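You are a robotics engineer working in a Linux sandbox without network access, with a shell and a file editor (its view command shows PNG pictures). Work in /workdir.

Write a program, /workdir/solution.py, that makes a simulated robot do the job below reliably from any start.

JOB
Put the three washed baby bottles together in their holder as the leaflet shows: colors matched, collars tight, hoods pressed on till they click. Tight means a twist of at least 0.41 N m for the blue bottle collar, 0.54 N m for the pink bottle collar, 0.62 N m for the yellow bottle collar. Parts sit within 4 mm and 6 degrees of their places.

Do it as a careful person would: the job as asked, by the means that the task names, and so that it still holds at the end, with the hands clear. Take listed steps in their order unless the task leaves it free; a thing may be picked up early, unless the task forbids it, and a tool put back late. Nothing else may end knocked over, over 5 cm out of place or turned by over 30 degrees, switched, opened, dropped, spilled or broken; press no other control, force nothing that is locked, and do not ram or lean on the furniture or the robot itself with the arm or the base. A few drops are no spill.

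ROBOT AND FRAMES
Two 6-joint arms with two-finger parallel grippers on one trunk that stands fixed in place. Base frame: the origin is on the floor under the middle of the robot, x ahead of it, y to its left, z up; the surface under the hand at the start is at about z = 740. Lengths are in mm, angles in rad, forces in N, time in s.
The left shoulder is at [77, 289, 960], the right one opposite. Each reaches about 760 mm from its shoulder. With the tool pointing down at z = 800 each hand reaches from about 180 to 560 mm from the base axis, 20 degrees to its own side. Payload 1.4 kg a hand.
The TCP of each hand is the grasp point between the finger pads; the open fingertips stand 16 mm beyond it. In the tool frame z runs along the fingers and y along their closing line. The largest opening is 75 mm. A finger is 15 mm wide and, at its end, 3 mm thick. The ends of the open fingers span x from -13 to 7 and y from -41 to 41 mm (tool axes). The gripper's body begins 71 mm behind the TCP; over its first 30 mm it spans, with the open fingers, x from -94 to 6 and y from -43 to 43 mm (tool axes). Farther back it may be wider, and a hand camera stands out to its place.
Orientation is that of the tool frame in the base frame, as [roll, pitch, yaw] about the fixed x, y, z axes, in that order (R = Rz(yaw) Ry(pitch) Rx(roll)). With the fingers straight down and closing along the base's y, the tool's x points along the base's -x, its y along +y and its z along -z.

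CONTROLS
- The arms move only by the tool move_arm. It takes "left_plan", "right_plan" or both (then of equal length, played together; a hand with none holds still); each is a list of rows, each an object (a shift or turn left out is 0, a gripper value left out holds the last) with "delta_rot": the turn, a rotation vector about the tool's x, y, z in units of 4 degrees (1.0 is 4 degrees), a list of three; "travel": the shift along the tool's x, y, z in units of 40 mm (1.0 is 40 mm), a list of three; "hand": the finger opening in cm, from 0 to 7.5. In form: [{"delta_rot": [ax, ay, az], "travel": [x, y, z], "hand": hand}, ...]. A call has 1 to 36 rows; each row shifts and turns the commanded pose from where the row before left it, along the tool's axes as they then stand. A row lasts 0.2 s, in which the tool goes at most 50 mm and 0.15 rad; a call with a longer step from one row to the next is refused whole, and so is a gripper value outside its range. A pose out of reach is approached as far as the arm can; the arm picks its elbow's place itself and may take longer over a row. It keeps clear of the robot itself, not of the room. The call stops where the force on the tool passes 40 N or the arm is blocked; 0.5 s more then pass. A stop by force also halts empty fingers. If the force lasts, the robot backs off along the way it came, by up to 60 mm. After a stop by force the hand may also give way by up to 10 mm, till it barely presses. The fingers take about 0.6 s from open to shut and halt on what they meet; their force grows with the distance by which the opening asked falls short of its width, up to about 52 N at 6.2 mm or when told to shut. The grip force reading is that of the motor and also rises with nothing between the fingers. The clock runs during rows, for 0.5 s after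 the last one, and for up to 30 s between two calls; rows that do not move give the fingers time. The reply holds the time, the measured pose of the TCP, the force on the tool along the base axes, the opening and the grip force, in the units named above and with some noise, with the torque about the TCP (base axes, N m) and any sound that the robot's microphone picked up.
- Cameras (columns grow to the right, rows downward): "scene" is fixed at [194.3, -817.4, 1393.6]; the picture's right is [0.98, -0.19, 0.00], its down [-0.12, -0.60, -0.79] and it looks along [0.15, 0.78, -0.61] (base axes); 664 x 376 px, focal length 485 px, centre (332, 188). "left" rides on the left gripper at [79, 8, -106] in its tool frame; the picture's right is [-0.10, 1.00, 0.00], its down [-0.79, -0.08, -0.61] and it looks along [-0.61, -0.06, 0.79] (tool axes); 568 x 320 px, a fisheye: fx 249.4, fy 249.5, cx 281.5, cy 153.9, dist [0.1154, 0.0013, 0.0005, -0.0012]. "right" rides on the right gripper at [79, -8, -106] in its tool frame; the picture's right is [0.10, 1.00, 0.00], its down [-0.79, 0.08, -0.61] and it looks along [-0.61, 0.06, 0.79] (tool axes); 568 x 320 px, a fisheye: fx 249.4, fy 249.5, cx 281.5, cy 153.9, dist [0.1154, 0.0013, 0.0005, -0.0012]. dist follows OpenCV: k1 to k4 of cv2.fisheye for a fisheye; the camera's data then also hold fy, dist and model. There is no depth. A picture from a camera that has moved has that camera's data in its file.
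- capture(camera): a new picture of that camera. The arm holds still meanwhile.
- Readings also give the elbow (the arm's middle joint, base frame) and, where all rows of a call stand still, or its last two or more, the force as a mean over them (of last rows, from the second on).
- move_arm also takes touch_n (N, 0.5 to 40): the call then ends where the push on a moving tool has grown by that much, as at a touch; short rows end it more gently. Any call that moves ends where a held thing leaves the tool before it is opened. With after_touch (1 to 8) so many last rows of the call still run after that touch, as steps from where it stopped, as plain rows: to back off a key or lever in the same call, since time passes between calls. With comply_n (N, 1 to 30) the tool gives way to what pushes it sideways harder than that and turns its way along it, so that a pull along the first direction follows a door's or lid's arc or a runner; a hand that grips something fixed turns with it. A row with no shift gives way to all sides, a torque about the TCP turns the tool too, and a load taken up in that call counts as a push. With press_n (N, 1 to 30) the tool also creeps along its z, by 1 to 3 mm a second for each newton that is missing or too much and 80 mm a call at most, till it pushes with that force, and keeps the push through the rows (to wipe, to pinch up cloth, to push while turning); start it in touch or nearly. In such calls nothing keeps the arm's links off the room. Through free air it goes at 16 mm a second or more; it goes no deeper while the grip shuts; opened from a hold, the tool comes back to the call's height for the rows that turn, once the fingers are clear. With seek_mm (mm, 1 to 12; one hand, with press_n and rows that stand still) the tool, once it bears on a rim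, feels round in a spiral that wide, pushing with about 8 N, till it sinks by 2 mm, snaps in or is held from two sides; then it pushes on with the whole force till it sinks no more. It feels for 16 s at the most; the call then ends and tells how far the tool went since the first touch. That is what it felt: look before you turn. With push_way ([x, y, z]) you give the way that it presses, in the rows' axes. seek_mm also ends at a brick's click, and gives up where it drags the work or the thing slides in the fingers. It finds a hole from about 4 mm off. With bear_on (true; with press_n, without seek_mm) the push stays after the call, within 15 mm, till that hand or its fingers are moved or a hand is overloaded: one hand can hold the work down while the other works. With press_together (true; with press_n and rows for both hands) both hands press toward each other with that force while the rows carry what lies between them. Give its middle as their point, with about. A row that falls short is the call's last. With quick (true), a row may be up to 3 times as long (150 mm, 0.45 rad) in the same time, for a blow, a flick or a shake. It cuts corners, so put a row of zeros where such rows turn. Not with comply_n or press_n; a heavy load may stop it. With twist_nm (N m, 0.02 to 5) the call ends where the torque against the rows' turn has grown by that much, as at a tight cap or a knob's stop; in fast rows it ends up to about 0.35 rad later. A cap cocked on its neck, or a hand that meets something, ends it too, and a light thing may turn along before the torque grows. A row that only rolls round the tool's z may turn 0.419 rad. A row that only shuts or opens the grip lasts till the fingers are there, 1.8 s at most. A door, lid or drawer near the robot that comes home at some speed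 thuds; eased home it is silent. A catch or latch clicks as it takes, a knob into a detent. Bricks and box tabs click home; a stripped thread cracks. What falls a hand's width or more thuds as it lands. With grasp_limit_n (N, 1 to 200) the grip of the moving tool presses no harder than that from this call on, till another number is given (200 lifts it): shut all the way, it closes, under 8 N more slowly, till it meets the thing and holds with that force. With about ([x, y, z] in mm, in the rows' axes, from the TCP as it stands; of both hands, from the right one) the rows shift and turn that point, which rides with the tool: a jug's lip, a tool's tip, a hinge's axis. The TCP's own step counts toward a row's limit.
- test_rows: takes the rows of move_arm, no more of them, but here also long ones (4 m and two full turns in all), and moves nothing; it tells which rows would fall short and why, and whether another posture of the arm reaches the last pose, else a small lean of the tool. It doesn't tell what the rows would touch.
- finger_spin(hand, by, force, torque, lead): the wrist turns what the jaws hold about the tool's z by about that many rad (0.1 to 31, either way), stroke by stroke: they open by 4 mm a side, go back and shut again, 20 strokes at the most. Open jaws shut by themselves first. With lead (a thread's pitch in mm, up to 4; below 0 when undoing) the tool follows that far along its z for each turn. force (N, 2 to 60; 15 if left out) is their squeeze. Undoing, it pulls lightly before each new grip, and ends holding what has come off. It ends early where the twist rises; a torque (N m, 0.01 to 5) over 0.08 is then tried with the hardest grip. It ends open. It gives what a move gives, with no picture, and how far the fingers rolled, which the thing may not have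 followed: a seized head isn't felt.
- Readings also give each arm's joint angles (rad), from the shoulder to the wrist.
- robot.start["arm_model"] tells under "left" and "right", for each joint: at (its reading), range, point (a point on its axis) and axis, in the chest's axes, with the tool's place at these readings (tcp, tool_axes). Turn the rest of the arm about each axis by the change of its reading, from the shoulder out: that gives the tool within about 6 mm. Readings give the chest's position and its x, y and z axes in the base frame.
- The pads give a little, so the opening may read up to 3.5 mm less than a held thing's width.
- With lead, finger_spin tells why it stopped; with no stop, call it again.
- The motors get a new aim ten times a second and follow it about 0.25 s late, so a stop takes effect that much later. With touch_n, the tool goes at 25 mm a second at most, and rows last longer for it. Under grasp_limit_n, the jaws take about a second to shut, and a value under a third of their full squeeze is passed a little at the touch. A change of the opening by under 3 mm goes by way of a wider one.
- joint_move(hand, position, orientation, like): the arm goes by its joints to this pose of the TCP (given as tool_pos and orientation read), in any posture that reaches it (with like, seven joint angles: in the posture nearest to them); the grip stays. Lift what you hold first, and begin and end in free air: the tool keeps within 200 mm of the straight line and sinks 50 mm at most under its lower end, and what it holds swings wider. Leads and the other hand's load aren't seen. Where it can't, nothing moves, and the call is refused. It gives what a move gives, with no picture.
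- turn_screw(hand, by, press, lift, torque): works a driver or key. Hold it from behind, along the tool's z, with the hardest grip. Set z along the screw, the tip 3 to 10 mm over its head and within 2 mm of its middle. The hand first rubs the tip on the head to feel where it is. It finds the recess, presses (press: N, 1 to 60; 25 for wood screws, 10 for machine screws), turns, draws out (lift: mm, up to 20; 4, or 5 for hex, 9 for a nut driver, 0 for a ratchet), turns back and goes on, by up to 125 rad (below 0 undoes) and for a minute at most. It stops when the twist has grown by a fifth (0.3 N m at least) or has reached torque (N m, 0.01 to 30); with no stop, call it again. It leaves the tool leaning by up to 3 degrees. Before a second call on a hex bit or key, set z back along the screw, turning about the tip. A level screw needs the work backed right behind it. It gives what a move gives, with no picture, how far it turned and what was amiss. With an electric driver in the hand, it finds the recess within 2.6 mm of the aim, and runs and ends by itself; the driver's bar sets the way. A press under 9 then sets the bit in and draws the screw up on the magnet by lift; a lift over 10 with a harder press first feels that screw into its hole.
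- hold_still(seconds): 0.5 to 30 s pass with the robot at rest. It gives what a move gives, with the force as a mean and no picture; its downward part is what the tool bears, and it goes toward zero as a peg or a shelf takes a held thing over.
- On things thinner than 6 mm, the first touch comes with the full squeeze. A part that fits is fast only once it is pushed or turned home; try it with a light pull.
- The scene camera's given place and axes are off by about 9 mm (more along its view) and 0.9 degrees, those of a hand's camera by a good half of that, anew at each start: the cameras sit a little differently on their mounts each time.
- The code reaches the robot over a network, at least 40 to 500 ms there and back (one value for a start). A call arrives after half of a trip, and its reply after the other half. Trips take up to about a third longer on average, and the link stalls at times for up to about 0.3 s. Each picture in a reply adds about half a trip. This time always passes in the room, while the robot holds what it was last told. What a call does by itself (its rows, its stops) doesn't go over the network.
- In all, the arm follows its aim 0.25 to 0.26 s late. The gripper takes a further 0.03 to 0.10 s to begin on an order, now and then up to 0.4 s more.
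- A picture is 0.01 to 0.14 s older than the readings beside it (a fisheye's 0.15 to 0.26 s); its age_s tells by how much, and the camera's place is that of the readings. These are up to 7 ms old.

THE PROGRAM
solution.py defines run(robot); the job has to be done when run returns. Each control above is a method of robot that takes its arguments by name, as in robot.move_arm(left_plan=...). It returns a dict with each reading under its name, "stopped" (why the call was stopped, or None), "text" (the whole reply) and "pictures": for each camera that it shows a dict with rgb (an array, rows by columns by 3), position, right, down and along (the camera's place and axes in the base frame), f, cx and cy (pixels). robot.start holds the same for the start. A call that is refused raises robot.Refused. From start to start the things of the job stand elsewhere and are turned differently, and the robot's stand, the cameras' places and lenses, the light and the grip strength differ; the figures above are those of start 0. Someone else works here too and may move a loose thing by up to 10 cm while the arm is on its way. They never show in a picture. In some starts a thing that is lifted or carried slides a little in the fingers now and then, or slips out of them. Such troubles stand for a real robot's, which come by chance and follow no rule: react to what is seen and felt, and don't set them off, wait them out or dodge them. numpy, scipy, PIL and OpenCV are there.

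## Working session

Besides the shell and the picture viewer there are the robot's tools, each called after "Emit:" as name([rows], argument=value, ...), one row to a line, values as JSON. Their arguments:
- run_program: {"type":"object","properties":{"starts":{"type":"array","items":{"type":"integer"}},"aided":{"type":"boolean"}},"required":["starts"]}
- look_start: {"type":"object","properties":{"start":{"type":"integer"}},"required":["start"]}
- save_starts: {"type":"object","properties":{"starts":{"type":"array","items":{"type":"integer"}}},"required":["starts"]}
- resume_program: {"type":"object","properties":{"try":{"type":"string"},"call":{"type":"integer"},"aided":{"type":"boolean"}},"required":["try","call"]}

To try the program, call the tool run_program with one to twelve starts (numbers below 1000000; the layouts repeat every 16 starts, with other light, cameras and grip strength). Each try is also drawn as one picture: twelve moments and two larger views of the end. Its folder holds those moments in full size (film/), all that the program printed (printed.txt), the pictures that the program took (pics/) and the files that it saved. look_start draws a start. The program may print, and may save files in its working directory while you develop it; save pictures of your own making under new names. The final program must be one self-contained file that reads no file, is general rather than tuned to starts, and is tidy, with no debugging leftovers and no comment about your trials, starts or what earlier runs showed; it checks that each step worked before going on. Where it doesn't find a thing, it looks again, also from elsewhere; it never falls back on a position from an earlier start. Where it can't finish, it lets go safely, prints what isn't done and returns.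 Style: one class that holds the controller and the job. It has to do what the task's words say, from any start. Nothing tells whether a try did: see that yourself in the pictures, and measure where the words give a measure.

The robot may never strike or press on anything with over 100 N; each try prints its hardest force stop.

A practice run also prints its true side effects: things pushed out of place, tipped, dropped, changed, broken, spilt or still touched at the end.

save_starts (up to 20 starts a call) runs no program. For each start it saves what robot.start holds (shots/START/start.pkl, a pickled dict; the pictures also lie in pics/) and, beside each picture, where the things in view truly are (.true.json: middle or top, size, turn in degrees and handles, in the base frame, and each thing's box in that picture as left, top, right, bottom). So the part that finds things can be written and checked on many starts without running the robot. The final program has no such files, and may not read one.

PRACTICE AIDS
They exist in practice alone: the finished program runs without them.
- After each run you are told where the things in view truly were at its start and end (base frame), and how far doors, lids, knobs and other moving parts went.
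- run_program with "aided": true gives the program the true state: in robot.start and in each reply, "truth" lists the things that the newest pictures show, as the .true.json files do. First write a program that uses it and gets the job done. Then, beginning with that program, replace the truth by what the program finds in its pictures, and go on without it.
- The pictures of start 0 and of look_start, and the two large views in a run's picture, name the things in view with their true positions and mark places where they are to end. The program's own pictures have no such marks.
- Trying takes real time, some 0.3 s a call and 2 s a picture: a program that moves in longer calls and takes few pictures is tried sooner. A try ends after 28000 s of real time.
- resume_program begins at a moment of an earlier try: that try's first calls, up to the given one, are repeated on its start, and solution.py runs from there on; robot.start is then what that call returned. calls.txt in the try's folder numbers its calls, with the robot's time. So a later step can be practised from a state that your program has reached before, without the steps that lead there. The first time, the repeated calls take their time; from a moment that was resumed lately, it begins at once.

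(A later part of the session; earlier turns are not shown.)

```bash
cd /workdir && ls . src tools runs | head -150 && wc -l src/*.py
```

```text
.:
pics
runs
shots
solution.py
src
start0
tools
view

runs:
002_start1
003_start0
004_start0
004_start5
005_start0
006_start0
007_start0
008_start0
009_start0
010_start0
011_start0
012_start0
013_start0
014_start0
015_start0
016_start7
017_start0
017_start5
018_start0
019_start0
020_start0
020_start12
020_start2
020_start6
020_start7
020_start9
021_start1
021_start10
021_start11
021_start13
021_start14
021_start15
021_start3
021_start4
021_start5
021_start8
022_start16
022_start18
022_start20
022_start24

src:
__pycache__
a_const.py
a_head.py
a_init.py
b_kin.py
c_motion.py
d_pictures.py
e_parts.py
f_search.py
g_plan.py
h_handle.py
i_job.py
main.py

tools:
__pycache__
ba.py
build.py
cal.py
dev.py
ed.py
evalfit.py
evalplan.py
evalsearch.py
fake.py
fit.py
lag.py
lib.py
montage.py
shots.py
show.py
stiff.py
traced.py
    67 src/a_const.py
   121 src/a_head.py
    42 src/a_init.py
   108 src/b_kin.py
   110 src/c_motion.py
   120 src/d_pictures.py
   242 src/e_parts.py
   163 src/f_search.py
   137 src/g_plan.py
   256 src/h_handle.py
    72 src/i_job.py
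  1440 src/main.py
  2878 total
```

```bash
cd /workdir && cat src/a_head.py src/a_const.py src/a_init.py src/b_kin.py src/c_motion.py
```

```text
"""Puts three baby bottles together in their holder, guided by the two hand cameras.

Lengths are in mm and angles in rad. A pose is a 4 x 4 matrix in the table's frame; a part's pose
has its origin at the middle of its foot and its z along the part's axis.
"""
from collections import Counter
from itertools import combinations, cycle, product
from types import SimpleNamespace

import cv2
import numpy as np
from numpy.linalg import inv, norm
from scipy.ndimage import gaussian_filter1d
from scipy.spatial.transform import Rotation

HANDS = ("left", "right")
SIDE = {"left": 1, "right": -1}
OTHER = {"left": "right", "right": "left"}
JOINTS = [0, 1, 3, 4, 5, 6]
EX, EY, EZ = np.eye(3)
TABLE = 740.0

STIFFNESS = np.array([80.0, 80, 80, 10, 10, 10])
FRICTION_LAG = np.array([4.0, 11, 10, 9, 6, 6]) / 1000
GEAR_PLAY = 0.003
LINK_WEIGHTS = np.array([0.0, 12, 9, 4.5, 4, 6])

# An arm's errors: shift and turn of its base; per joint an offset, a sag per N m and the play of
# its gear; shift and turn of the camera on its mount. Expected values and their spreads.
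ERROR_MEAN = np.r_[np.zeros(12), np.radians([0, 0.05, 0.04, 0.5, 1, 0, -0.15, -0.03, 0, 0, -0.07, -0.04]),
                   np.zeros(6)]
ERROR_SPREAD = np.r_[15, 10, 8, np.radians([0.7, 1, 0.5, 0.3, 0.6, 0.6, 3, 1.5, 3]),
                     np.radians([0.001, 0.03, 0.03, 0.4, 0.5, 0.3, 0.05, 0.04, 0.03, 0.04, 0.05, 0.05]),
                     5, 5, 5, np.radians([0.4, 0.4, 0.4])]
JITTER = np.radians([0.05, 0.02, 0.02, 0.035, 0.04, 0.04])

# Where the right hand looks from (x, y, z, heading, tilt, lean to the side); the left mirrors it.
SURVEY = [(300, -330, 940, -0.3, -0.25, 0), (430, -280, 930, -0.8, 0.3, 0.2), (570, -340, 925, -0.1, 0.55, 0),
          (500, -400, 930, 1.1, 0.45, 0), (480, -220, 930, 1.5, 0.35, -0.2), (590, -170, 925, 0.3, 0.7, 0),
          (450, -120, 930, 0.1, 0.2, 0.25), (310, -130, 950, 1.0, 0.0, 0), (340, -200, 980, 0.0, -0.05, -0.2),
          (320, -400, 980, 0.7, 0.3, 0)]

#CONSTANTS


def unit(v):
    v = np.asarray(v, float)
    return v / (norm(v, axis=-1, keepdims=True) + 1e-12)


def rot(vector):
    return Rotation.from_rotvec(vector).as_matrix()


def rotvec(matrix):
    return Rotation.from_matrix(matrix).as_rotvec()


def frame(axes, origin):
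    pose = np.eye(4)
    pose[:3, :3], pose[:3, 3] = axes, origin
    return pose


def apply(pose, points):
    return np.asarray(points, float) @ pose[:3, :3].T + pose[:3, 3]


def shifted(pose, by):
    return frame(pose[:3, :3], pose[:3, 3] + by)


def turned(pose, vector, about):
    axes = rot(vector)
    return frame(axes, about - axes @ about) @ pose


def hand_pose(position, heading, tilt):
    """Fingers down, closing line level, the tips leaning by tilt toward heading."""
    return frame(rot(heading * EZ) @ rot(-tilt * EY) @ np.diag([-1.0, 1, -1]), position)


def between(a, b, step=40.0, turn=0.13):
    """Poses after a, up to and including b, that start and end gently."""
    shift, spin = b[:3, 3] - a[:3, 3], rotvec(b[:3, :3] @ a[:3, :3].T)
    count = int(np.ceil(1.3 * max(norm(shift) / step, norm(spin) / turn, 0.1)))
    even = np.arange(1, count + 1) / count
    return [frame(rot(spin * s) @ a[:3, :3], a[:3, 3] + shift * s)
            for s in even - 0.1 * np.sin(2 * np.pi * even)]


def nudge(twist):
    return frame(rot(twist[3:]), twist[:3])


def displaced(pose, twist):
    """The pose shifted, and turned about its own origin, along the axes that it is given in."""
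    return frame(rot(twist[3:]) @ pose[:3, :3], pose[:3, 3] + twist[:3])


def leaning(a, b):
    """The least turn that takes direction a to direction b."""
    return unit(np.cross(a, b)) * np.arctan2(norm(np.cross(a, b)), a @ b)


def raised(pose, height):
    return shifted(pose, height * EZ)


def carry(lever):
    """Maps a body's small shift and turn at one point to those at a point that lies lever farther."""
    matrix = np.eye(6)
    matrix[:3, 3:] = np.cross(np.eye(3), lever).T
    return matrix


def both(axes):
    return np.kron(np.eye(2), axes)


#HELPERS
# Half sections of the round parts: radius, height, and whether that corner shows as a line.
PROFILES = {
    "cup": [(0, 0, 0), (30, 0, 0), (31.4, 35.6, 1), (26.7, 34, 1), (27, 6, 0), (0, 6, 0)],
    "bottle": [(0, 0, 0), (25.5, 0, 0), (26, 55, 1), (26, 72, 1), (26, 77, 0), (21.8, 84.3, 0), (17.4, 93, 0),
               (17.4, 104.6, 1), (15.6, 104.6, 1), (15, 93, 0), (0, 93, 0)],
    "vent": [(0, 0, 0), (3.7, 0, 0), (3.7, 62, 0), (17, 62, 0), (17, 65, 1), (8.5, 65, 0), (8.5, 75, 1), (0, 75, 0)],
    "nipple": [(0, 0, 0), (17.1, 0, 0), (17.3, 2, 0), (13.6, 3, 0), (14, 12, 0), (11.7, 18, 0), (4.2, 24, 0),
               (5.2, 27, 0), (5.4, 31.7, 0), (4.1, 36, 0), (0, 37, 0)],
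    "collar": [(20, 0, 0), (24.5, 0, 0), (24.7, 13, 1), (21, 13, 0), (21.5, 19.7, 1), (14, 19.7, 1), (14.5, 18.5, 0),
               (20, 18, 0)],
    "hood": [(0, 0, 0), (24.4, 0, 0), (24.6, 23, 0), (21.8, 39.3, 0), (15.4, 45.1, 0), (8.2, 47.4, 0), (0, 48, 0)],
}
CUP_PITCH = 88.0

# Convex bodies of a hand in the tool's frame as rows (a, b, c, d) of a x + b y + c z <= d; the
# finger is the one on the +y side, with the gripper shut.
FINGER_PLANES = np.array([[0, -1, 0, 0], [0, 0.96, 0.28, 7.4], [1, 0, 0, 8], [-0.81, 0, 0.58, 15.8],
                          [0, 0, 1, 15], [0, 0, -1, 75]])
BODY_PLANES = np.array([[1, 0, 0, 8], [-1, 0, 0, 90], [0, 1, 0, 50], [0, -1, 0, 50], [0, 0, 1, -62],
                        [0, 0, -1, 220]])

# Brightness and two colour contrasts from red, green and blue.
OPPONENTS = np.float32([[1 / 3, 1.2, 0.7], [1 / 3, -1.2, 0.7], [1 / 3, 0, -1.4]])

COLOURS = ("blue", "pink", "yellow")
HUES = {"blue": (215, 16), "pink": (337, 24), "yellow": (48, 10), "amber": (39, 6), "green": (152, 18)}

WANTED = ([(kind, colour) for kind in ("bottle", "collar", "hood") for colour in COLOURS]
          + 3 * [("vent", "green"), ("nipple", "amber")])

# Per kind: points of its surface (radius toward the eye, height, 1 where it has the part's colour);
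# the least and the usual saturation; how well its outline usually matches; its foot over the table.
SPOTS = {"bottle": [(26, 63, 1), (26, 40, 0), (20, 87, 0)], "collar": [(23, 10, 1), (-18, 19, 1), (0, 45, 0)],
         "hood": [(24, 12, 1), (22, 30, 1), (0, 38, 1)], "nipple": [(12, 8, 1), (0, 14, 1), (0, 55, 0)],
         "vent": [(5, 71, 1), (12, 65, 1)]}
SATURATION = {"bottle": (0.22, 0.42), "collar": (0.22, 0.42), "hood": (0.1, 0.23), "nipple": (0.38, 0.54),
              "vent": (0.22, 0.42)}
USUAL_MATCH = {"bottle": 0.62, "collar": 0.85, "hood": 0.85, "nipple": 0.7, "vent": 0.55, "cup": 0.7}
STAND = {"vent": 12.0}
WORK_AREA = np.array([[150.0, -540], [820, 480]])

# Height of a part's foot over that of its cup or bottle: clear of all below it, just before the fit
# gets close, where it comes to rest, and home.
HEIGHTS = {"bottle": (36, 41, 6, 6), "vent": (105, 51, 43, 43), "nipple": (118, 117, 108, 108),
           "collar": (145, 117, 100, 94), "hood": (145, 121, 111, 108)}
TIGHT = {"blue": 0.41, "pink": 0.54, "yellow": 0.62}

# Per kind: the fingers' lowest corner over the part's foot, how far beyond the TCP the part's axis
# passes, the opening to approach with, and the width when held.
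GRASPS = {"bottle": (50.0, 0.0, 70.0, 51.0), "vent": (66.0, 9.0, 40.0, 16.3), "nipple": (4.5, 7.0, 50.0, 26.2),
          "collar": (2.5, 7.0, 68.0, 48.5), "hood": (3.5, 5.0, 68.0, 47.9)}
TILTS = (0.35, 0.5, 0.65, 0.8, 0.92)
SWINGS = np.arange(-1.5, 1.51, 0.15)

# Balls that fill a hand with its gripper shut (x, y, z, radius); the fingers' are on the +y side.
FINGER_BALLS = np.array([(-4, 1.5, 13, 2), (4, 1.5, 13, 2), (-15, 4, -2, 4), (3, 4, -2, 4), (-25, 6.5, -20, 6.5),
                         (1, 6.5, -20, 6.5), (-47, 11, -50, 11), (-24, 11, -50, 11), (-3, 11, -50, 11),
                         (-78, 12, -66, 12), (-42, 12, -66, 12), (-6, 12, -66, 12)])
BODY_BALLS = np.array([(x, y, -79, 12) for x in (-77, -41, -5) for y in (-37, 0, 37)]
                      + [(-43, 0, z, 34) for z in (-115, -155, -195, -235)]
                      + [(20, 0, -120, 10), (55, 0, -120, 10), (88, 0, -117, 21)])

# Half length, half width and height of the things that are not round.
BLOCKS = {"holder": (128.0, 40.0, 8.0), "rack": (85.0, 32.0, 74.0)}
CRUISE = 865.0
PARKING = (283.0, 418.0, 1000.0)
TWIST_PLACE = np.array([370.0, 0, 888])
class Unfinished(Exception):
    """A step of the job that could not be done."""


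class Mishap(Exception):
    """Something went otherwise than planned; the step is worth another try."""


class BottleAssembler:
    """Controller and job. One Kalman filter holds the arms' errors and the poses of all parts."""

    def __init__(self, robot):
        self.robot = robot
        self.reading = robot.start
        self.mean, self.cov = np.zeros(0), np.zeros((0, 0))
        self.arms = {hand: self.make_arm(hand) for hand in HANDS}
        self.jitters = cycle([self.add_unknowns(np.zeros(6), JITTER) for _ in range(2 * len(SURVEY) + 4)])
        self.shapes = {kind: self.make_shape(kind) for kind in PROFILES}
        self.parts, self.stands, self.surroundings = [], [], []
        self.holder, self.cups, self.ground, self.tight = None, {}, None, set()

    # ---------------------------------------------------------------- filter

    def add_unknowns(self, mean, spread):
        size = len(self.mean)
        self.mean = np.r_[self.mean, mean]
        self.cov = np.pad(self.cov, (0, len(mean)))
        self.cov[size:, size:] = np.diag(np.square(spread))
        return np.arange(size, len(self.mean))

    def forget(self, unknowns, spread):
        self.cov[unknowns], self.cov[:, unknowns], self.mean[unknowns] = 0, 0, 0
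        self.cov[unknowns, unknowns] = np.square(spread)

    def learn(self, slope, surprise, noise):
        """Takes in a measurement that exceeds its prediction by surprise."""
        shared = self.cov @ slope.T
        gain = shared @ inv(slope @ shared + noise)
        self.mean = self.mean + gain @ surprise
        self.cov = self.cov - gain @ shared.T
        self.cov = (self.cov + self.cov.T) / 2

    # ---------------------------------------------------------------- kinematics

    def make_arm(self, hand):
        """The arm's geometry with all joints at zero, and its state."""
        model, chest = self.reading["arm_model"][hand], np.array(self.reading["chest position"])
        pose, points, axes = np.eye(4), [], []
        for j in JOINTS:
            points.append(apply(pose, chest + model["point"][j]))
            axes.append(np.round(pose[:3, :3] @ model["axis"][j]))
            pose = pose @ turned(np.eye(4), -model["at"][j] * unit(model["axis"][j]), chest + model["point"][j])
        zero = pose @ frame(np.transpose(model["tool_axes"]), chest + model["tcp"])
        zero[:3, :3] = np.round(zero[:3, :3])
        points = np.array(points)
        points[:, 1] = points[0, 1]
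        points[4] = points[5] = points[3] + (zero[2, 3] - points[3, 2]) * EZ
        arm = SimpleNamespace(
            name=hand, side=SIDE[hand], points=points, axes=np.array(axes), zero=zero,
            limits=np.array(model["range"])[JOINTS], wrist=apply(inv(zero), points[5]),
            errors=self.add_unknowns(ERROR_MEAN, ERROR_SPREAD), jitter=self.add_unknowns(np.zeros(6), JITTER),
            play=np.zeros(6), bias=np.zeros(6), strain=np.zeros(6), parked=False)
        arm.aim = self.read_pose(hand)
        arm.q = self.joints(arm, arm.aim)
        arm.mount = inv(arm.aim) @ self.read_camera(self.reading["pictures"][hand])
        return arm

    @staticmethod
    def chain(arm, q):
        """The tool's pose at joint angles q, and a point and the direction of each joint's axis."""
        axes, origin, points, lines = np.eye(3), np.zeros(3), [], []
        for point, line, turn in zip(arm.points, arm.axes, rot(arm.axes * q[:, None])):
            points.append(origin + axes @ point)
            lines.append(axes @ line)
            axes = axes @ turn
            origin = points[-1] - axes @ point
        return frame(axes, origin) @ arm.zero, np.array(points), np.array(lines)

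    @staticmethod
    def joints(arm, pose):
        """Joint angles that give the pose, elbow up; the arm is straight where the pose is too far."""
        wrist = apply(pose, arm.wrist) - arm.points[0]
        heading = np.arctan2(wrist[1], wrist[0])
        out = np.array([np.cos(heading), np.sin(heading), 0])
        x, z = pose[:3, 0], pose[:3, 2]
        pitch = np.arctan2(z @ out, z[2]) % (2 * np.pi)
        swing = np.arccos(np.clip(-arm.side * (z[1] * out[0] - z[0] * out[1]), -1, 1))
        level = out * np.cos(pitch) - EZ * np.sin(pitch)
        roll = arm.side * np.arctan2(pose[:3, 1] @ level, x @ level)
        shoulder, upper, fore, last = (complex(d[2], d[0]) for d in np.diff(arm.points[:5], axis=0))
        span = complex(wrist[2], wrist @ out) - shoulder - last * np.exp(1j * pitch)
        cosine = (abs(span) ** 2 - abs(upper) ** 2 - abs(fore) ** 2) / (2 * abs(upper) * abs(fore))
        elbow = np.arccos(np.clip(cosine, -1, 1)) - np.angle(fore / upper)
        lift = np.angle(span / (upper + fore * np.exp(1j * elbow)))
        return np.array([-arm.side * heading, lift, elbow, pitch - lift - elbow, swing, roll])

    def loads(self, arm, q):
        """Roughly the torque of the arm's own weight on each joint, in N m."""
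        tool, points, lines = self.chain(arm, q)
        centres = np.vstack([(points[:4] + points[1:5]) / 2, points[5], apply(tool, [-43, 0, -90])])
        weights = LINK_WEIGHTS[:, None]
        levers = np.cumsum((centres * weights)[::-1], 0)[::-1] - np.cumsum(weights[::-1], 0)[::-1] * points
        return (levers[:, 0] * lines[:, 1] - levers[:, 1] * lines[:, 0]) / 1000

    def base(self, arm):
        error = self.mean[arm.errors]
        return shifted(turned(np.eye(4), error[3:6], arm.points[0]), error[:3])

    def joint_errors(self, arm, loads, play, jitter):
        offset, sag, gear = self.mean[arm.errors[6:24]].reshape(3, 6)
        return offset + sag * loads + gear * play + self.mean[jitter]

    def posture(self, arm, q=None):
        q = arm.q if q is None else q
        return SimpleNamespace(arm=arm, q=q, loads=self.loads(arm, q), play=arm.play, jitter=arm.jitter)

    def true_tool(self, posture):
        """Where the tool truly is in a posture, and how its shift and turn depend on the unknowns."""
        arm, base = posture.arm, self.base(posture.arm)
        tool, points, lines = self.chain(
            arm, posture.q + self.joint_errors(arm, posture.loads, posture.play, posture.jitter))
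        by_joint = both(base[:3, :3]) @ np.vstack([np.cross(lines, tool[:3, 3] - points).T, lines.T])
        tool = base @ tool
        slope = np.zeros((6, len(self.mean)))
        slope[:, arm.errors[:24]] = np.hstack([
            carry(tool[:3, 3] - arm.points[0]), by_joint, by_joint * posture.loads, by_joint * posture.play])
        slope[:, posture.jitter] = by_joint
        return tool, slope

    def true_camera(self, posture):
        arm = posture.arm
        tool, slope = self.true_tool(posture)
        camera = tool @ arm.mount @ nudge(self.mean[arm.errors[24:]])
        slope = carry(camera[:3, 3] - tool[:3, 3]) @ slope
        slope[:, arm.errors[24:]] = both(camera[:3, :3])
        return camera, slope

    def tool(self, arm):
        return self.true_tool(self.posture(arm))[0]

    def solve(self, arm, goal):
        """The joint readings, gear play aside, at which the tool truly is at goal."""
        q = self.joints(arm, inv(self.base(arm)) @ goal)
        return q - self.joint_errors(arm, self.loads(arm, q - self.mean[arm.errors[6:12]]), 0, arm.jitter)

    def leeway(self, arm, goal):
        """How far the joints stay from their limits and the elbow from being straight at goal."""
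        q = self.joints(arm, inv(self.base(arm)) @ goal) - self.mean[arm.errors[6:12]]
        return min((q - arm.limits[:, 0]).min(), (arm.limits[:, 1] - q).min(), (q[2] - 0.25) / 4)

    # ---------------------------------------------------------------- motion

    def read(self, arm, name):
        return np.array(self.reading[f"{arm.name}_{name}"])

    def read_pose(self, hand):
        axes = Rotation.from_euler("xyz", self.reading[f"{hand}_orientation"]).as_matrix()
        return frame(axes, self.reading[f"{hand}_tool_pos"])

    def take_reading(self, reply):
        self.reading = reply
        for arm in self.arms.values():
            q = self.joints(arm, self.read_pose(arm.name))
            arm.play = np.clip(arm.play + (q - arm.q) / GEAR_PLAY, -1, 1)
            arm.q = q

    def send(self, aims, **options):
        """Plays commanded poses, a list for each hand; a number among them sets the opening."""
        plans = {}
        for hand, steps in aims.items():
            arm, rows = self.arms[hand], []
            for step in steps:
                if np.isscalar(step):
                    rows.append({"hand": step / 10})
                    continue
                shift, spin = step[:3, 3] - arm.aim[:3, 3], rotvec(arm.aim[:3, :3].T @ step[:3, :3])
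                count = int(max(norm(shift) / 49, norm(spin) / 0.148)) + 1
                for i in range(count):
                    axes = arm.aim[:3, :3] @ rot(spin * i / count)
                    rows.append({"travel": (shift @ axes / count / 40).tolist(),
                                 "delta_rot": (np.degrees(spin) / count / 4).tolist()})
                arm.aim = step
            plans[hand] = rows
        length = max(map(len, plans.values()))
        for first in range(0, length, 36):
            reply = self.robot.move_arm(**options, **{
                f"{hand}_plan": (rows + [{"travel": [0, 0, 0]}] * (length - len(rows)))[first:first + 36]
                for hand, rows in plans.items()})
            self.take_reading(reply)
            if reply["stopped"]:
                for hand in plans:
                    self.arms[hand].aim = self.read_pose(hand)
                    self.arms[hand].bias, self.arms[hand].strain = np.zeros((2, 6))
                return False
        return True

    def lead(self, arm):
        """How far each joint's command lies ahead of the joint, pushing aside."""
        return self.joints(arm, arm.aim) - arm.q - arm.bias - arm.strain

    def aims_along(self, arm, path, push):
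        """Commanded poses that take the tool along true poses in spite of friction and gear play."""
        gear = self.mean[arm.errors[18:24]]
        links, lead, play, aims = arm.q + gear * arm.play, self.lead(arm), arm.play, []
        for pose in path:
            change = self.solve(arm, pose) - links
            tool, points, lines = self.chain(arm, links)
            by_joint = np.cross(lines, tool[:3, 3] - points).T
            idle = change * (abs(change) < [0, 0, 0, 0.005, 0.005, 0.005])
            change += np.r_[np.linalg.solve(by_joint[:, :3], by_joint @ idle), 0, 0, 0] - idle
            way = np.sign(change) * (abs(change) > 0.0005)
            links = links + change * abs(way)
            lead = np.where(way, way * np.clip(way * lead, 0.8 * FRICTION_LAG, 2.5 * FRICTION_LAG), lead)
            play = np.where(way, way, play)
            arm.strain += (-push * by_joint[2] / 1000 / STIFFNESS - arm.strain) * min(1, (len(aims) + 1) / 3)
            aims.append(self.chain(arm, links - gear * play + lead + arm.bias + arm.strain)[0])
        return aims

    def move_hands(self, goals, step=40.0, turn=0.13, opening=None, push=None):
        """Takes each hand through its true poses, in free air or with a downward push; False if it was stopped."""
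        aims, before = {}, {}
        for hand, poses in goals.items():
            arm = self.arms[hand]
            path = [self.tool(arm)] * (4 if push else 1)
            for pose in poses:
                path += between(path[-1], pose, step, turn)
            steps = self.aims_along(arm, path[1:], push or 0)
            aims[hand] = [opening] * (opening is not None) + steps + steps[-1:] * (3 if step > 20 else 2)
            before[hand] = self.solve(arm, path[-1]) - self.solve(arm, path[max(0, len(path) - 3)])
        if not self.send(aims):
            return False
        for hand, last in before.items() if push is None else ():
            arm = self.arms[hand]
            ran = abs(last) > 0.01
            arm.bias += 0.4 * ran * (self.lead(arm) - np.sign(last) * FRICTION_LAG)
            arm.play = np.where(ran, np.sign(last), arm.play)
        return True

    def move(self, arm, *poses, **manner):
        """Moves one hand; if something stops it, it backs off upward and the step is given up."""
        if not self.move_hands({arm.name: poses}, **manner):
            raise Mishap(f"the {arm.name} hand was stopped: {self.reading['stopped']}")

    def settle(self, arm, goal, within=0.8, tries=3):
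        for _ in range(tries):
            if norm((self.tool(arm) - goal)[:3, 3] * [1, 1, 0.6]) > within:
                self.move(arm, goal, step=6)

    def slack(self, arm):
        """The commanded pose at which the hand stays where it is and presses on nothing."""
        arm.strain = np.zeros(6)
        return self.chain(arm, arm.q + arm.bias)[0]

    def grip(self, arm, opening):
        self.send({arm.name: [opening]})
        return float(self.read(arm, "gripper_width"))

    def let_go(self, arm, opening):
        self.send({arm.name: [self.slack(arm)] * 3 + [opening]})
```

```bash
cd /workdir && cat src/d_pictures.py src/e_parts.py
```

```text
    # ---------------------------------------------------------------- pictures

    @staticmethod
    def read_camera(picture):
        u, _, vt = np.linalg.svd(np.transpose([picture["right"], picture["down"], picture["along"]]))
        return frame(u @ vt, picture["position"])

    def look(self, arm):
        """A new picture from the hand's camera, with the postures of both arms."""
        picture = self.robot.capture(camera=arm.name)["pictures"][arm.name]
        arm.jitter = next(self.jitters)
        self.forget(arm.jitter, JITTER)
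        postures = {hand: self.posture(each) for hand, each in self.arms.items()}
        postures[arm.name] = self.posture(arm, self.joints(arm, self.read_camera(picture) @ inv(arm.mount)))
        image = np.ascontiguousarray(picture["rgb"], np.float32) / 255
        return SimpleNamespace(
            postures=postures, posture=postures[arm.name], image=image, grain=self.grain(image),
            openings={hand: float(self.read(each, "gripper_width")) for hand, each in self.arms.items()},
            focal=np.array([picture["f"], picture["fy"]]), centre=np.array([picture["cx"], picture["cy"]]),
            bend=np.r_[picture["dist"][::-1], 1])

    @staticmethod
    def grain(image):
        """The edges' direction at each pixel, as cosine and sine of twice its angle; 0 where there is none."""
        tone = cv2.GaussianBlur(np.sqrt(image), (0, 0), 0.7) @ OPPONENTS
        dx, dy = (cv2.Sobel(tone, -1, *order, scale=1 / 8) for order in ((1, 0), (0, 1)))
        xx, yy, xy = (cv2.GaussianBlur(each.sum(2), (0, 0), 0.7) for each in (dx * dx, dy * dy, dx * dy))
        return np.dstack([xx - yy, 2 * xy]) / (xx + yy + np.float32(0.012 ** 2))[..., None]

    def camera(self, view):
        return self.true_camera(view.posture)[0]

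    @staticmethod
    def project(view, camera, points):
        local = (points - camera[:3, 3]) @ camera[:3, :3]
        radius = np.hypot(local[..., 0], local[..., 1]) + 1e-9
        angle = np.minimum(np.arctan2(radius, local[..., 2]), 1.6)
        return view.centre + view.focal * local[..., :2] * (angle * np.polyval(view.bend, angle ** 2) / radius)[..., None]

    @staticmethod
    def rays(view, pixels):
        """Directions of pixels in the camera's frame."""
        flat = (pixels - view.centre) / view.focal
        angles = np.linspace(0, 1.5, 400)
        angle = np.interp(norm(flat, axis=-1), angles * np.polyval(view.bend, angles ** 2), angles)[..., None]
        return np.concatenate([unit(flat) * np.sin(angle), np.cos(angle)], -1)

    @staticmethod
    def sample(image, pixels):
        pixels = np.asarray(pixels, np.float32)
        return cv2.remap(image, pixels[..., 0], pixels[..., 1], cv2.INTER_LINEAR, borderMode=cv2.BORDER_REPLICATE)

    @staticmethod
    def inside(view, pixels, border=4):
        return np.all((pixels > border) & (pixels < np.array(view.image.shape[1::-1]) - 1 - border), -1)

    def behind_hands(self, view, eye, points, margin=1.5):
        """Which points the fingers or the body of a hand hide from eye."""
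        hidden = np.zeros(len(points), bool)
        for hand, posture in view.postures.items():
            to_tool = inv(self.true_tool(posture)[0])
            start, ends = apply(to_tool, eye), apply(to_tool, points)
            finger = FINGER_PLANES + np.outer(FINGER_PLANES[:, 1], [0, 0, 0, view.openings[hand] / 2])
            for planes in (finger, finger * [1, -1, 1, 1], BODY_PLANES):
                room = planes[:, 3] + margin * (planes[:, 1] ** 2 != 1) - planes[:, :3] @ start
                rate = (ends - start) @ planes[:, :3].T
                crossing = room / np.where(rate == 0, 1e-9, rate)
                enter = np.where(rate < 0, crossing, 0).max(1, initial=0)
                hidden |= enter < np.where(rate >= 0, crossing, 1).min(1, initial=1)
        return hidden

    # ---------------------------------------------------------------- calibration

    def survey(self):
        """Pictures of the work place from all sides, each hand on its own half."""
        views = []
        for x, y, z, heading, tilt, lean in SURVEY:
            self.move_hands({
                hand: [hand_pose([x, -arm.side * y, z], -arm.side * heading, tilt)
                       @ frame(rot(arm.side * lean * EX), 0)] for hand, arm in self.arms.items()})
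            views += [self.look(arm) for arm in self.arms.values()]
        return views

    def features(self, view):
        grey = np.uint8(255 * cv2.cvtColor(view.image, cv2.COLOR_RGB2GRAY))
        keys, marks = cv2.SIFT_create(1200, 3, 0.015, enable_precise_upscale=True).detectAndCompute(grey, None)
        rays, camera = self.rays(view, np.array([key.pt for key in keys])), self.camera(view)
        free = ~self.behind_hands(view, camera[:3, 3], apply(camera, 500 * rays), margin=8)
        return rays[free], np.sqrt(marks / marks.sum(1, keepdims=True))[free]

    def calibrate(self, views):
        """Finds the arms' errors for which the rays to features seen in two pictures meet."""
        features, pairs = [self.features(view) for view in views], []
        for i, j in combinations(range(len(views)), 2):
            unlike = 1 - features[i][1] @ features[j][1].T
            best = unlike.argmin(1)
            first, second = np.partition(unlike, 1, 1)[:, :2].T
            good = (first < 0.55 * second) & (unlike.argmin(0)[best] == np.arange(len(best)))
            if good.sum() >= 12:
                pairs.append((i, j, features[i][0][good], features[j][0][best[good]]))
        prior_mean, prior = self.mean.copy(), inv(self.cov)
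        for scale in np.r_[np.geomspace(0.06, 0.002, 14), [0.002] * 6]:
            cameras, slopes = zip(*(self.true_camera(view.posture) for view in views))
            weight, pull = np.zeros((6 * len(views),) * 2), np.zeros(6 * len(views))
            for i, j, u, v in pairs:
                u, v = u @ cameras[i][:3, :3].T, v @ cameras[j][:3, :3].T
                span = cameras[j][:3, 3] - cameras[i][:3, 3]
                normal, by_u, by_v = np.cross(u, v), np.cross(v, span), np.cross(span, u)
                size = np.sqrt((by_u ** 2 + by_v ** 2).sum(1))[:, None]
                miss = normal @ span / size[:, 0]
                by_span = normal / size - np.outer(miss, span) / (span @ span)
                slope = np.hstack([-by_span, np.cross(u, by_u) / size, by_span, np.cross(v, by_v) / size])
                trust = slope.T / (scale * (1 + (miss / scale) ** 2)) ** 2 / (1 + len(miss) / 150)
                index = np.r_[6 * i:6 * i + 6, 6 * j:6 * j + 6]
                weight[np.ix_(index, index)] += trust @ slope
                pull[index] -= trust @ miss
            slopes = np.vstack(slopes)
            self.cov = inv(prior + slopes.T @ weight @ slopes)
            self.mean = self.mean + self.cov @ (slopes.T @ pull + prior @ (prior_mean - self.mean))

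    # ---------------------------------------------------------------- parts

    @staticmethod
    def make_shape(kind):
        table = np.array(PROFILES[kind], float)
        corners = table[:, :2]
        sides = np.roll(corners, -1, 0) - corners
        normals = unit(sides[:, ::-1] * [1, -1])
        solid = np.zeros((480, 160), np.uint8)
        cv2.fillPoly(solid, [np.int32((corners + [0, 1]) * 64)], 1, shift=4)
        return SimpleNamespace(
            corners=corners, sides=sides, normals=normals, lined=table[:, 2] > 0, solid=solid.astype(bool),
            convex=(np.roll(normals, 1, 0) * sides).sum(1) < 0, radius=corners[:, 0].max(), height=corners[:, 1].max())

    def add_part(self, kind, colour, pose, spread, parent=None):
        """A part whose pose is given in its parent's frame: another part, an arm's tool, or the table's."""
        part = SimpleNamespace(kind=kind, colour=colour, shape=self.shapes.get(kind), parent=parent, local=pose,
                               unknowns=self.add_unknowns(np.zeros(6), spread))
        (self.parts if part.shape else self.stands).append(part)
        return part

    def locate(self, thing, view=None):
        """The pose of a part or a tool, and how its shift and turn depend on the unknowns."""
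        if thing is None:
            return np.eye(4), np.zeros((6, len(self.mean)))
        if hasattr(thing, "mount"):
            return self.true_tool(view.postures[thing.name] if view else self.posture(thing))
        base, slope = self.locate(thing.parent, view)
        pose = base @ displaced(thing.local, self.mean[thing.unknowns])
        slope = carry(pose[:3, 3] - base[:3, 3]) @ slope
        slope[:, thing.unknowns] += both(base[:3, :3])
        return pose, slope

    def pose(self, thing, view=None):
        return self.locate(thing, view)[0]

    def attach(self, part, parent):
        """Lets the part ride with another parent from where it is now."""
        (pose, slope), (base, base_slope) = self.locate(part), self.locate(parent)
        slope = both(base[:3, :3].T) @ (slope - carry(pose[:3, 3] - base[:3, 3]) @ base_slope)
        shared = slope @ self.cov
        shared[:, part.unknowns] = shared @ slope.T
        self.cov[part.unknowns], self.cov[:, part.unknowns] = shared, shared.T
        self.mean[part.unknowns] = 0
        part.parent, part.local = parent, inv(base) @ pose

    def loosen(self, part, spread):
        """Allows for a shift and turn of the part, along its parent's axes, that nothing has measured."""
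        self.cov[part.unknowns, part.unknowns] += np.square(spread)

    def put(self, part, parent, pose, spread):
        """Forgets what was known of the part's pose."""
        part.parent, part.local = parent, pose
        self.forget(part.unknowns, spread)

    def local(self, part):
        return displaced(part.local, self.mean[part.unknowns])

    def pin(self, part, foot, axis, spread):
        """Learns that the part has this foot and axis in its parent's frame."""
        slope, now = np.zeros((6, len(self.mean))), self.local(part)
        slope[:, part.unknowns] = np.eye(6)
        self.learn(slope, np.r_[foot - now[:3, 3], leaning(now[:3, 2], axis)], np.diag(np.square(spread)))

    def chain_of(self, part):
        """The part and the things on the table that carry it."""
        return [part] + (self.chain_of(part.parent) if hasattr(part.parent, "kind") else [])

    def disturb(self, part, size):
        """Allows for the part, and what carries it, having been pushed by about size."""
        for each in self.chain_of(part):
            if each.parent is None:
                self.loosen(each, size * np.array([1, 1, 0, 0, 0, 0 if each.shape else 0.008]))
            elif hasattr(each.parent, "mount"):
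                self.loosen(each, size * np.array([1, 0, 1, 0, 0.02, 0]))
            elif each.kind != "cup":
                self.loosen(each, min(size, 1) * np.array([0.4, 0.4, 0.2, 0.004, 0.004, 0]))

    # ---------------------------------------------------------------- outlines

    @staticmethod
    def behind_solid(shape, eye, points):
        """Which points a round solid hides from eye, all in the solid's frame."""
        ways = unit(eye - points)
        nearest = ((EZ * shape.height / 2 - points) * ways).sum(1)
        size = np.hypot(shape.radius, shape.height / 2)
        along = np.maximum(nearest - size, 0)[:, None] + np.r_[0.7:8:0.7, 8:2 * size:2]
        probes = points[:, None] + ways[:, None] * along[..., None]
        rows = np.clip(probes[..., 2] * 4 + 4.5, 0, 479).astype(int)
        return shape.solid[rows, np.minimum(np.hypot(probes[..., 0], probes[..., 1]) * 4 + 0.5, 159).astype(int)].any(1)

    def outline(self, shape, eye, spacing):
        """Points of the edges that a round solid shows to eye, and their directions, in its own frame."""
        (radii, heights), (outward, upward) = shape.corners.T, shape.normals.T
        distance, rise = np.hypot(eye[0], eye[1]), upward * (eye[2] - heights) - outward * radii
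        counts = (2 * np.pi * radii / spacing).astype(int)
        corner = np.repeat(np.arange(len(counts)), counts)
        around = np.concatenate([(np.arange(count) + 0.5) * 2 * np.pi / max(count, 1) for count in counts])
        ahead, before = (outward[k] * distance * np.cos(around) + rise[k] > 0 for k in (corner, corner - 1))
        shown = (ahead ^ before) & shape.convex[corner] | ahead & before & shape.lined[corner]
        corner, around = corner[shown], around[shown]
        rows = [np.c_[shape.corners[corner], around, np.zeros((len(corner), 2)),
                      unit(shape.normals[corner] + shape.normals[corner - 1])]]
        for k in np.nonzero(outward * distance > abs(rise))[0]:
            cosine = -rise[k] / (outward[k] * distance)
            count = int(norm(shape.sides[k]) / spacing * np.sqrt(1 - cosine ** 2) + 0.7)
            rows += [np.r_[shape.corners[k] + shape.sides[k] * (i + 0.5) / count, way * np.arccos(cosine),
                           unit(shape.sides[k]), shape.normals[k]][None] for i in range(count) for way in (1, -1)]
        rows = np.vstack(rows)
        around = rows[:, 2] + np.arctan2(eye[1], eye[0])
        spokes = np.c_[np.cos(around), np.sin(around), 0 * around]
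        points, ways, normals = (spokes * rows[:, [k]] + EZ * rows[:, [k + 1]] for k in (0, 3, 5))
        ways += np.cross(EZ, spokes) * (norm(ways, axis=1, keepdims=True) == 0)
        seen = ~self.behind_solid(shape, eye, points + 0.35 * normals)
        return points[seen], ways[seen]

    def in_sight(self, view, camera, points, ignore=()):
        """Which points lie in the picture with no hand and no other part before them."""
        eye = camera[:3, 3]
        seen = self.inside(view, self.project(view, camera, points)) & ~self.behind_hands(view, eye, points)
        middle = points.mean(0)
        size = norm(points - middle, axis=1).max()
        for part in self.parts:
            if seen.any() and all(part is not each for each in ignore):
                pose = self.pose(part, view)
                centre = apply(pose, EZ * part.shape.height / 2) - eye
                nearest = np.clip(centre @ (middle - eye) / norm(middle - eye) ** 2, 0, 1) * (middle - eye)
                if norm(centre - nearest) < size + np.hypot(part.shape.radius, part.shape.height / 2):
                    to_part = inv(pose)
                    seen &= ~self.behind_solid(part.shape, apply(to_part, eye), apply(to_part, points))
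        return seen

    def expected_edges(self, view, shape, pose, ignore):
        """The outline in the picture: pixels, their normals, and how they move with the part's shift and turn."""
        camera = self.camera(view)
        eye = apply(inv(pose), camera[:3, 3])
        pixel = norm(eye - EZ * shape.height / 2) / view.focal[0]
        if not self.inside(view, self.project(view, camera, apply(pose, EZ * shape.height / 2)), -shape.height / pixel):
            return None
        points, ways = self.outline(shape, eye, max(2.0, 2.5 * pixel))
        points, ways = apply(pose, points), ways @ pose[:3, :3].T
        seen = self.in_sight(view, camera, points, ignore)
        if seen.sum() < 10:
            return None
        points, pixels = points[seen], self.project(view, camera, points[seen])
        by_shift = np.stack([self.project(view, camera, points + 0.1 * axis) - pixels for axis in np.eye(3)], -1) * 10
        normals = unit(np.einsum("nij,nj->ni", by_shift, ways[seen]))[:, ::-1] * [1, -1]
        across = np.einsum("ni,nij->nj", normals, by_shift)
        return SimpleNamespace(view=view, pixels=pixels, normals=normals, by_shift=by_shift, pixel=pixel,
                               slope=np.c_[across, np.cross(points - pose[:3, 3], across)], share=seen.mean())

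    def find_edges(self, edges, reach):
        """Notes how far off, along each normal, the picture has an edge, and how clear it is."""
        steps = np.arange(-reach - 2, reach + 2.1, 0.5)
        lines = edges.pixels[:, None] + edges.normals[:, None] * steps[:, None]
        sideways = (edges.normals[:, ::-1] * [1, -1])[:, None]
        colours = sum(self.sample(edges.view.image, lines + k * sideways) for k in (-1, 0, 1)) / 3
        change = norm(gaussian_filter1d(colours, 1.2, axis=1, order=1) @ OPPONENTS, axis=2)
        change /= np.sqrt(colours.mean((1, 2)) + 0.02)[:, None]
        peaks = np.zeros_like(change)
        peaks[:, 4:-4] = change[:, 4:-4] * (change[:, 4:-4] >= np.maximum(change[:, 3:-5], change[:, 5:-3]))
        best = np.clip((np.sqrt(peaks) * np.exp(-0.5 * (steps / reach) ** 2)).argmax(1), 1, len(steps) - 2)
        low, top, high = (change[np.arange(len(best)), best + k] for k in (-1, 0, 1))
        edges.offsets = steps[best] + 0.25 * (low - high) / np.minimum(low - 2 * top + high, -1e-6)
        edges.clarity = np.minimum(peaks[np.arange(len(best)), best] / 0.02, 1)

    def agreement(self, edges, shifts):
        """For each shift of the part, how many outline points lie on an edge of their direction."""
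        x, y = edges.normals.T
        pixels = edges.pixels + (shifts @ edges.by_shift.reshape(-1, 3).T).reshape(len(shifts), -1, 2)
        return self.sample(edges.view.grain, pixels).reshape(len(shifts), -1) @ np.c_[x * x - y * y, 2 * x * y].ravel()

    def fit(self, views, shape, pose, cov, ignore=()):
        """The shift and turn, likely under cov, that lays a part's outline on the pictures' edges."""
        def expect(twist):
            found = (self.expected_edges(view, shape, displaced(pose, twist), ignore) for view in views)
            return [edges for edges in found if edges]

        outlines = expect(np.zeros(6))
        if not outlines:
            return None
        variances, axes = np.linalg.eigh(cov[:3, :3])
        step = max(1.3 * np.median([edges.pixel for edges in outlines]), np.prod(np.sqrt(variances)) ** (1 / 3) / 3)
        counts = np.minimum(2.5 * np.sqrt(variances) // step, 12)
        grid = np.array(list(product(*(np.arange(-count, count + 1) for count in counts)))) * step
        score = sum(self.agreement(edges, grid @ axes.T) for edges in outlines)
        score = score / sum(len(edges.pixels) for edges in outlines) - 0.008 * (grid ** 2 / variances).sum(1)
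        twist = cov[:, :3] @ inv(cov[:3, :3]) @ axes @ grid[score.argmax()]
        for reach in (4, 3, 2):
            outlines = expect(twist)
            if not outlines:
                return None
            for edges in outlines:
                self.find_edges(edges, reach)
                edges.offsets += edges.slope @ twist
            for _ in range(5):
                for edges in outlines:
                    edges.miss = edges.offsets - edges.slope @ twist
                    edges.trust = edges.clarity / (1 + (edges.miss * 4 / reach) ** 2) / (0.6 + len(edges.miss) / 100)
                twist = np.linalg.solve(inv(cov) + sum(e.slope.T * e.trust @ e.slope for e in outlines),
                                        sum(e.slope.T @ (e.trust * e.offsets) for e in outlines))
        for edges in outlines:
            edges.match = self.agreement(edges, np.zeros((1, 3)))[0] / len(edges.pixels)
        match = np.average([edges.match for edges in outlines], weights=[len(edges.pixels) for edges in outlines])
        return SimpleNamespace(twist=twist, pose=displaced(pose, twist), outlines=outlines, match=match)

    def relative(self, view, part):
        """The part's pose, and how it depends on the unknowns as seen from the view's camera."""
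        (pose, slope), (camera, camera_slope) = self.locate(part, view), self.true_camera(view.posture)
        return pose, slope - carry(pose[:3, 3] - camera[:3, 3]) @ camera_slope, pose[:3, 3] - camera[:3, 3]

    def sight(self, view, part):
        """Looks for the part near its expected place and learns from it.

        Gives how well its outline matched, 1 being usual, or None if it is out of sight."""
        pose, slope, ray = self.relative(view, part)
        cov, usual = slope @ self.cov @ slope.T, USUAL_MATCH[part.kind]
        found = self.fit([view], part.shape, pose, cov + np.diag(np.square([1, 1, 1, 0.006, 0.006, 0.006])), [part])
        if not found or len(found.outlines[0].pixels) < 25 or found.outlines[0].share < 0.15:
            return None
        if found.match < 0.7 * usual:
            slack = [5, 5, 5, 0.08, 0.08, 0.08] if self.carrier(part) else [5, 5, 1.5, 0.01, 0.01, 0.01]
            other = self.fit([view], part.shape, pose, cov + np.diag(np.square(slack)), [part])
            if other and other.match > max(0.75 * usual, found.match + 0.25 * usual):
                found = other
        if found.match > 0.55 * usual:
            edges = found.outlines[0]
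            root = np.linalg.cholesky(edges.slope.T * edges.trust @ edges.slope + 1e-6 * np.eye(6)).T
            blur = np.diag(np.square([0.1 + 0.15 * edges.pixel] * 3 + [0.01] * 3))
            blur[:3, :3] += np.outer(ray, ray) * (0.005 + 0.2 * edges.pixel / part.shape.radius) ** 2
            centred = root @ carry(-pose[:3, 2] * part.shape.height / 2)
            surprise = np.linalg.solve(root.T, edges.slope.T @ (edges.trust * edges.offsets))
            noise = np.eye(6) + centred @ blur @ centred.T
            if surprise @ inv(root @ cov @ root.T + noise) @ surprise > 20:
                self.disturb(part, max(1, norm(found.twist[:3])))
            self.learn(root @ slope, surprise, noise)
        return found.match / usual

    def carrier(self, part):
        """The arm that carries the part, or None."""
        return self.chain_of(part)[-1].parent
```

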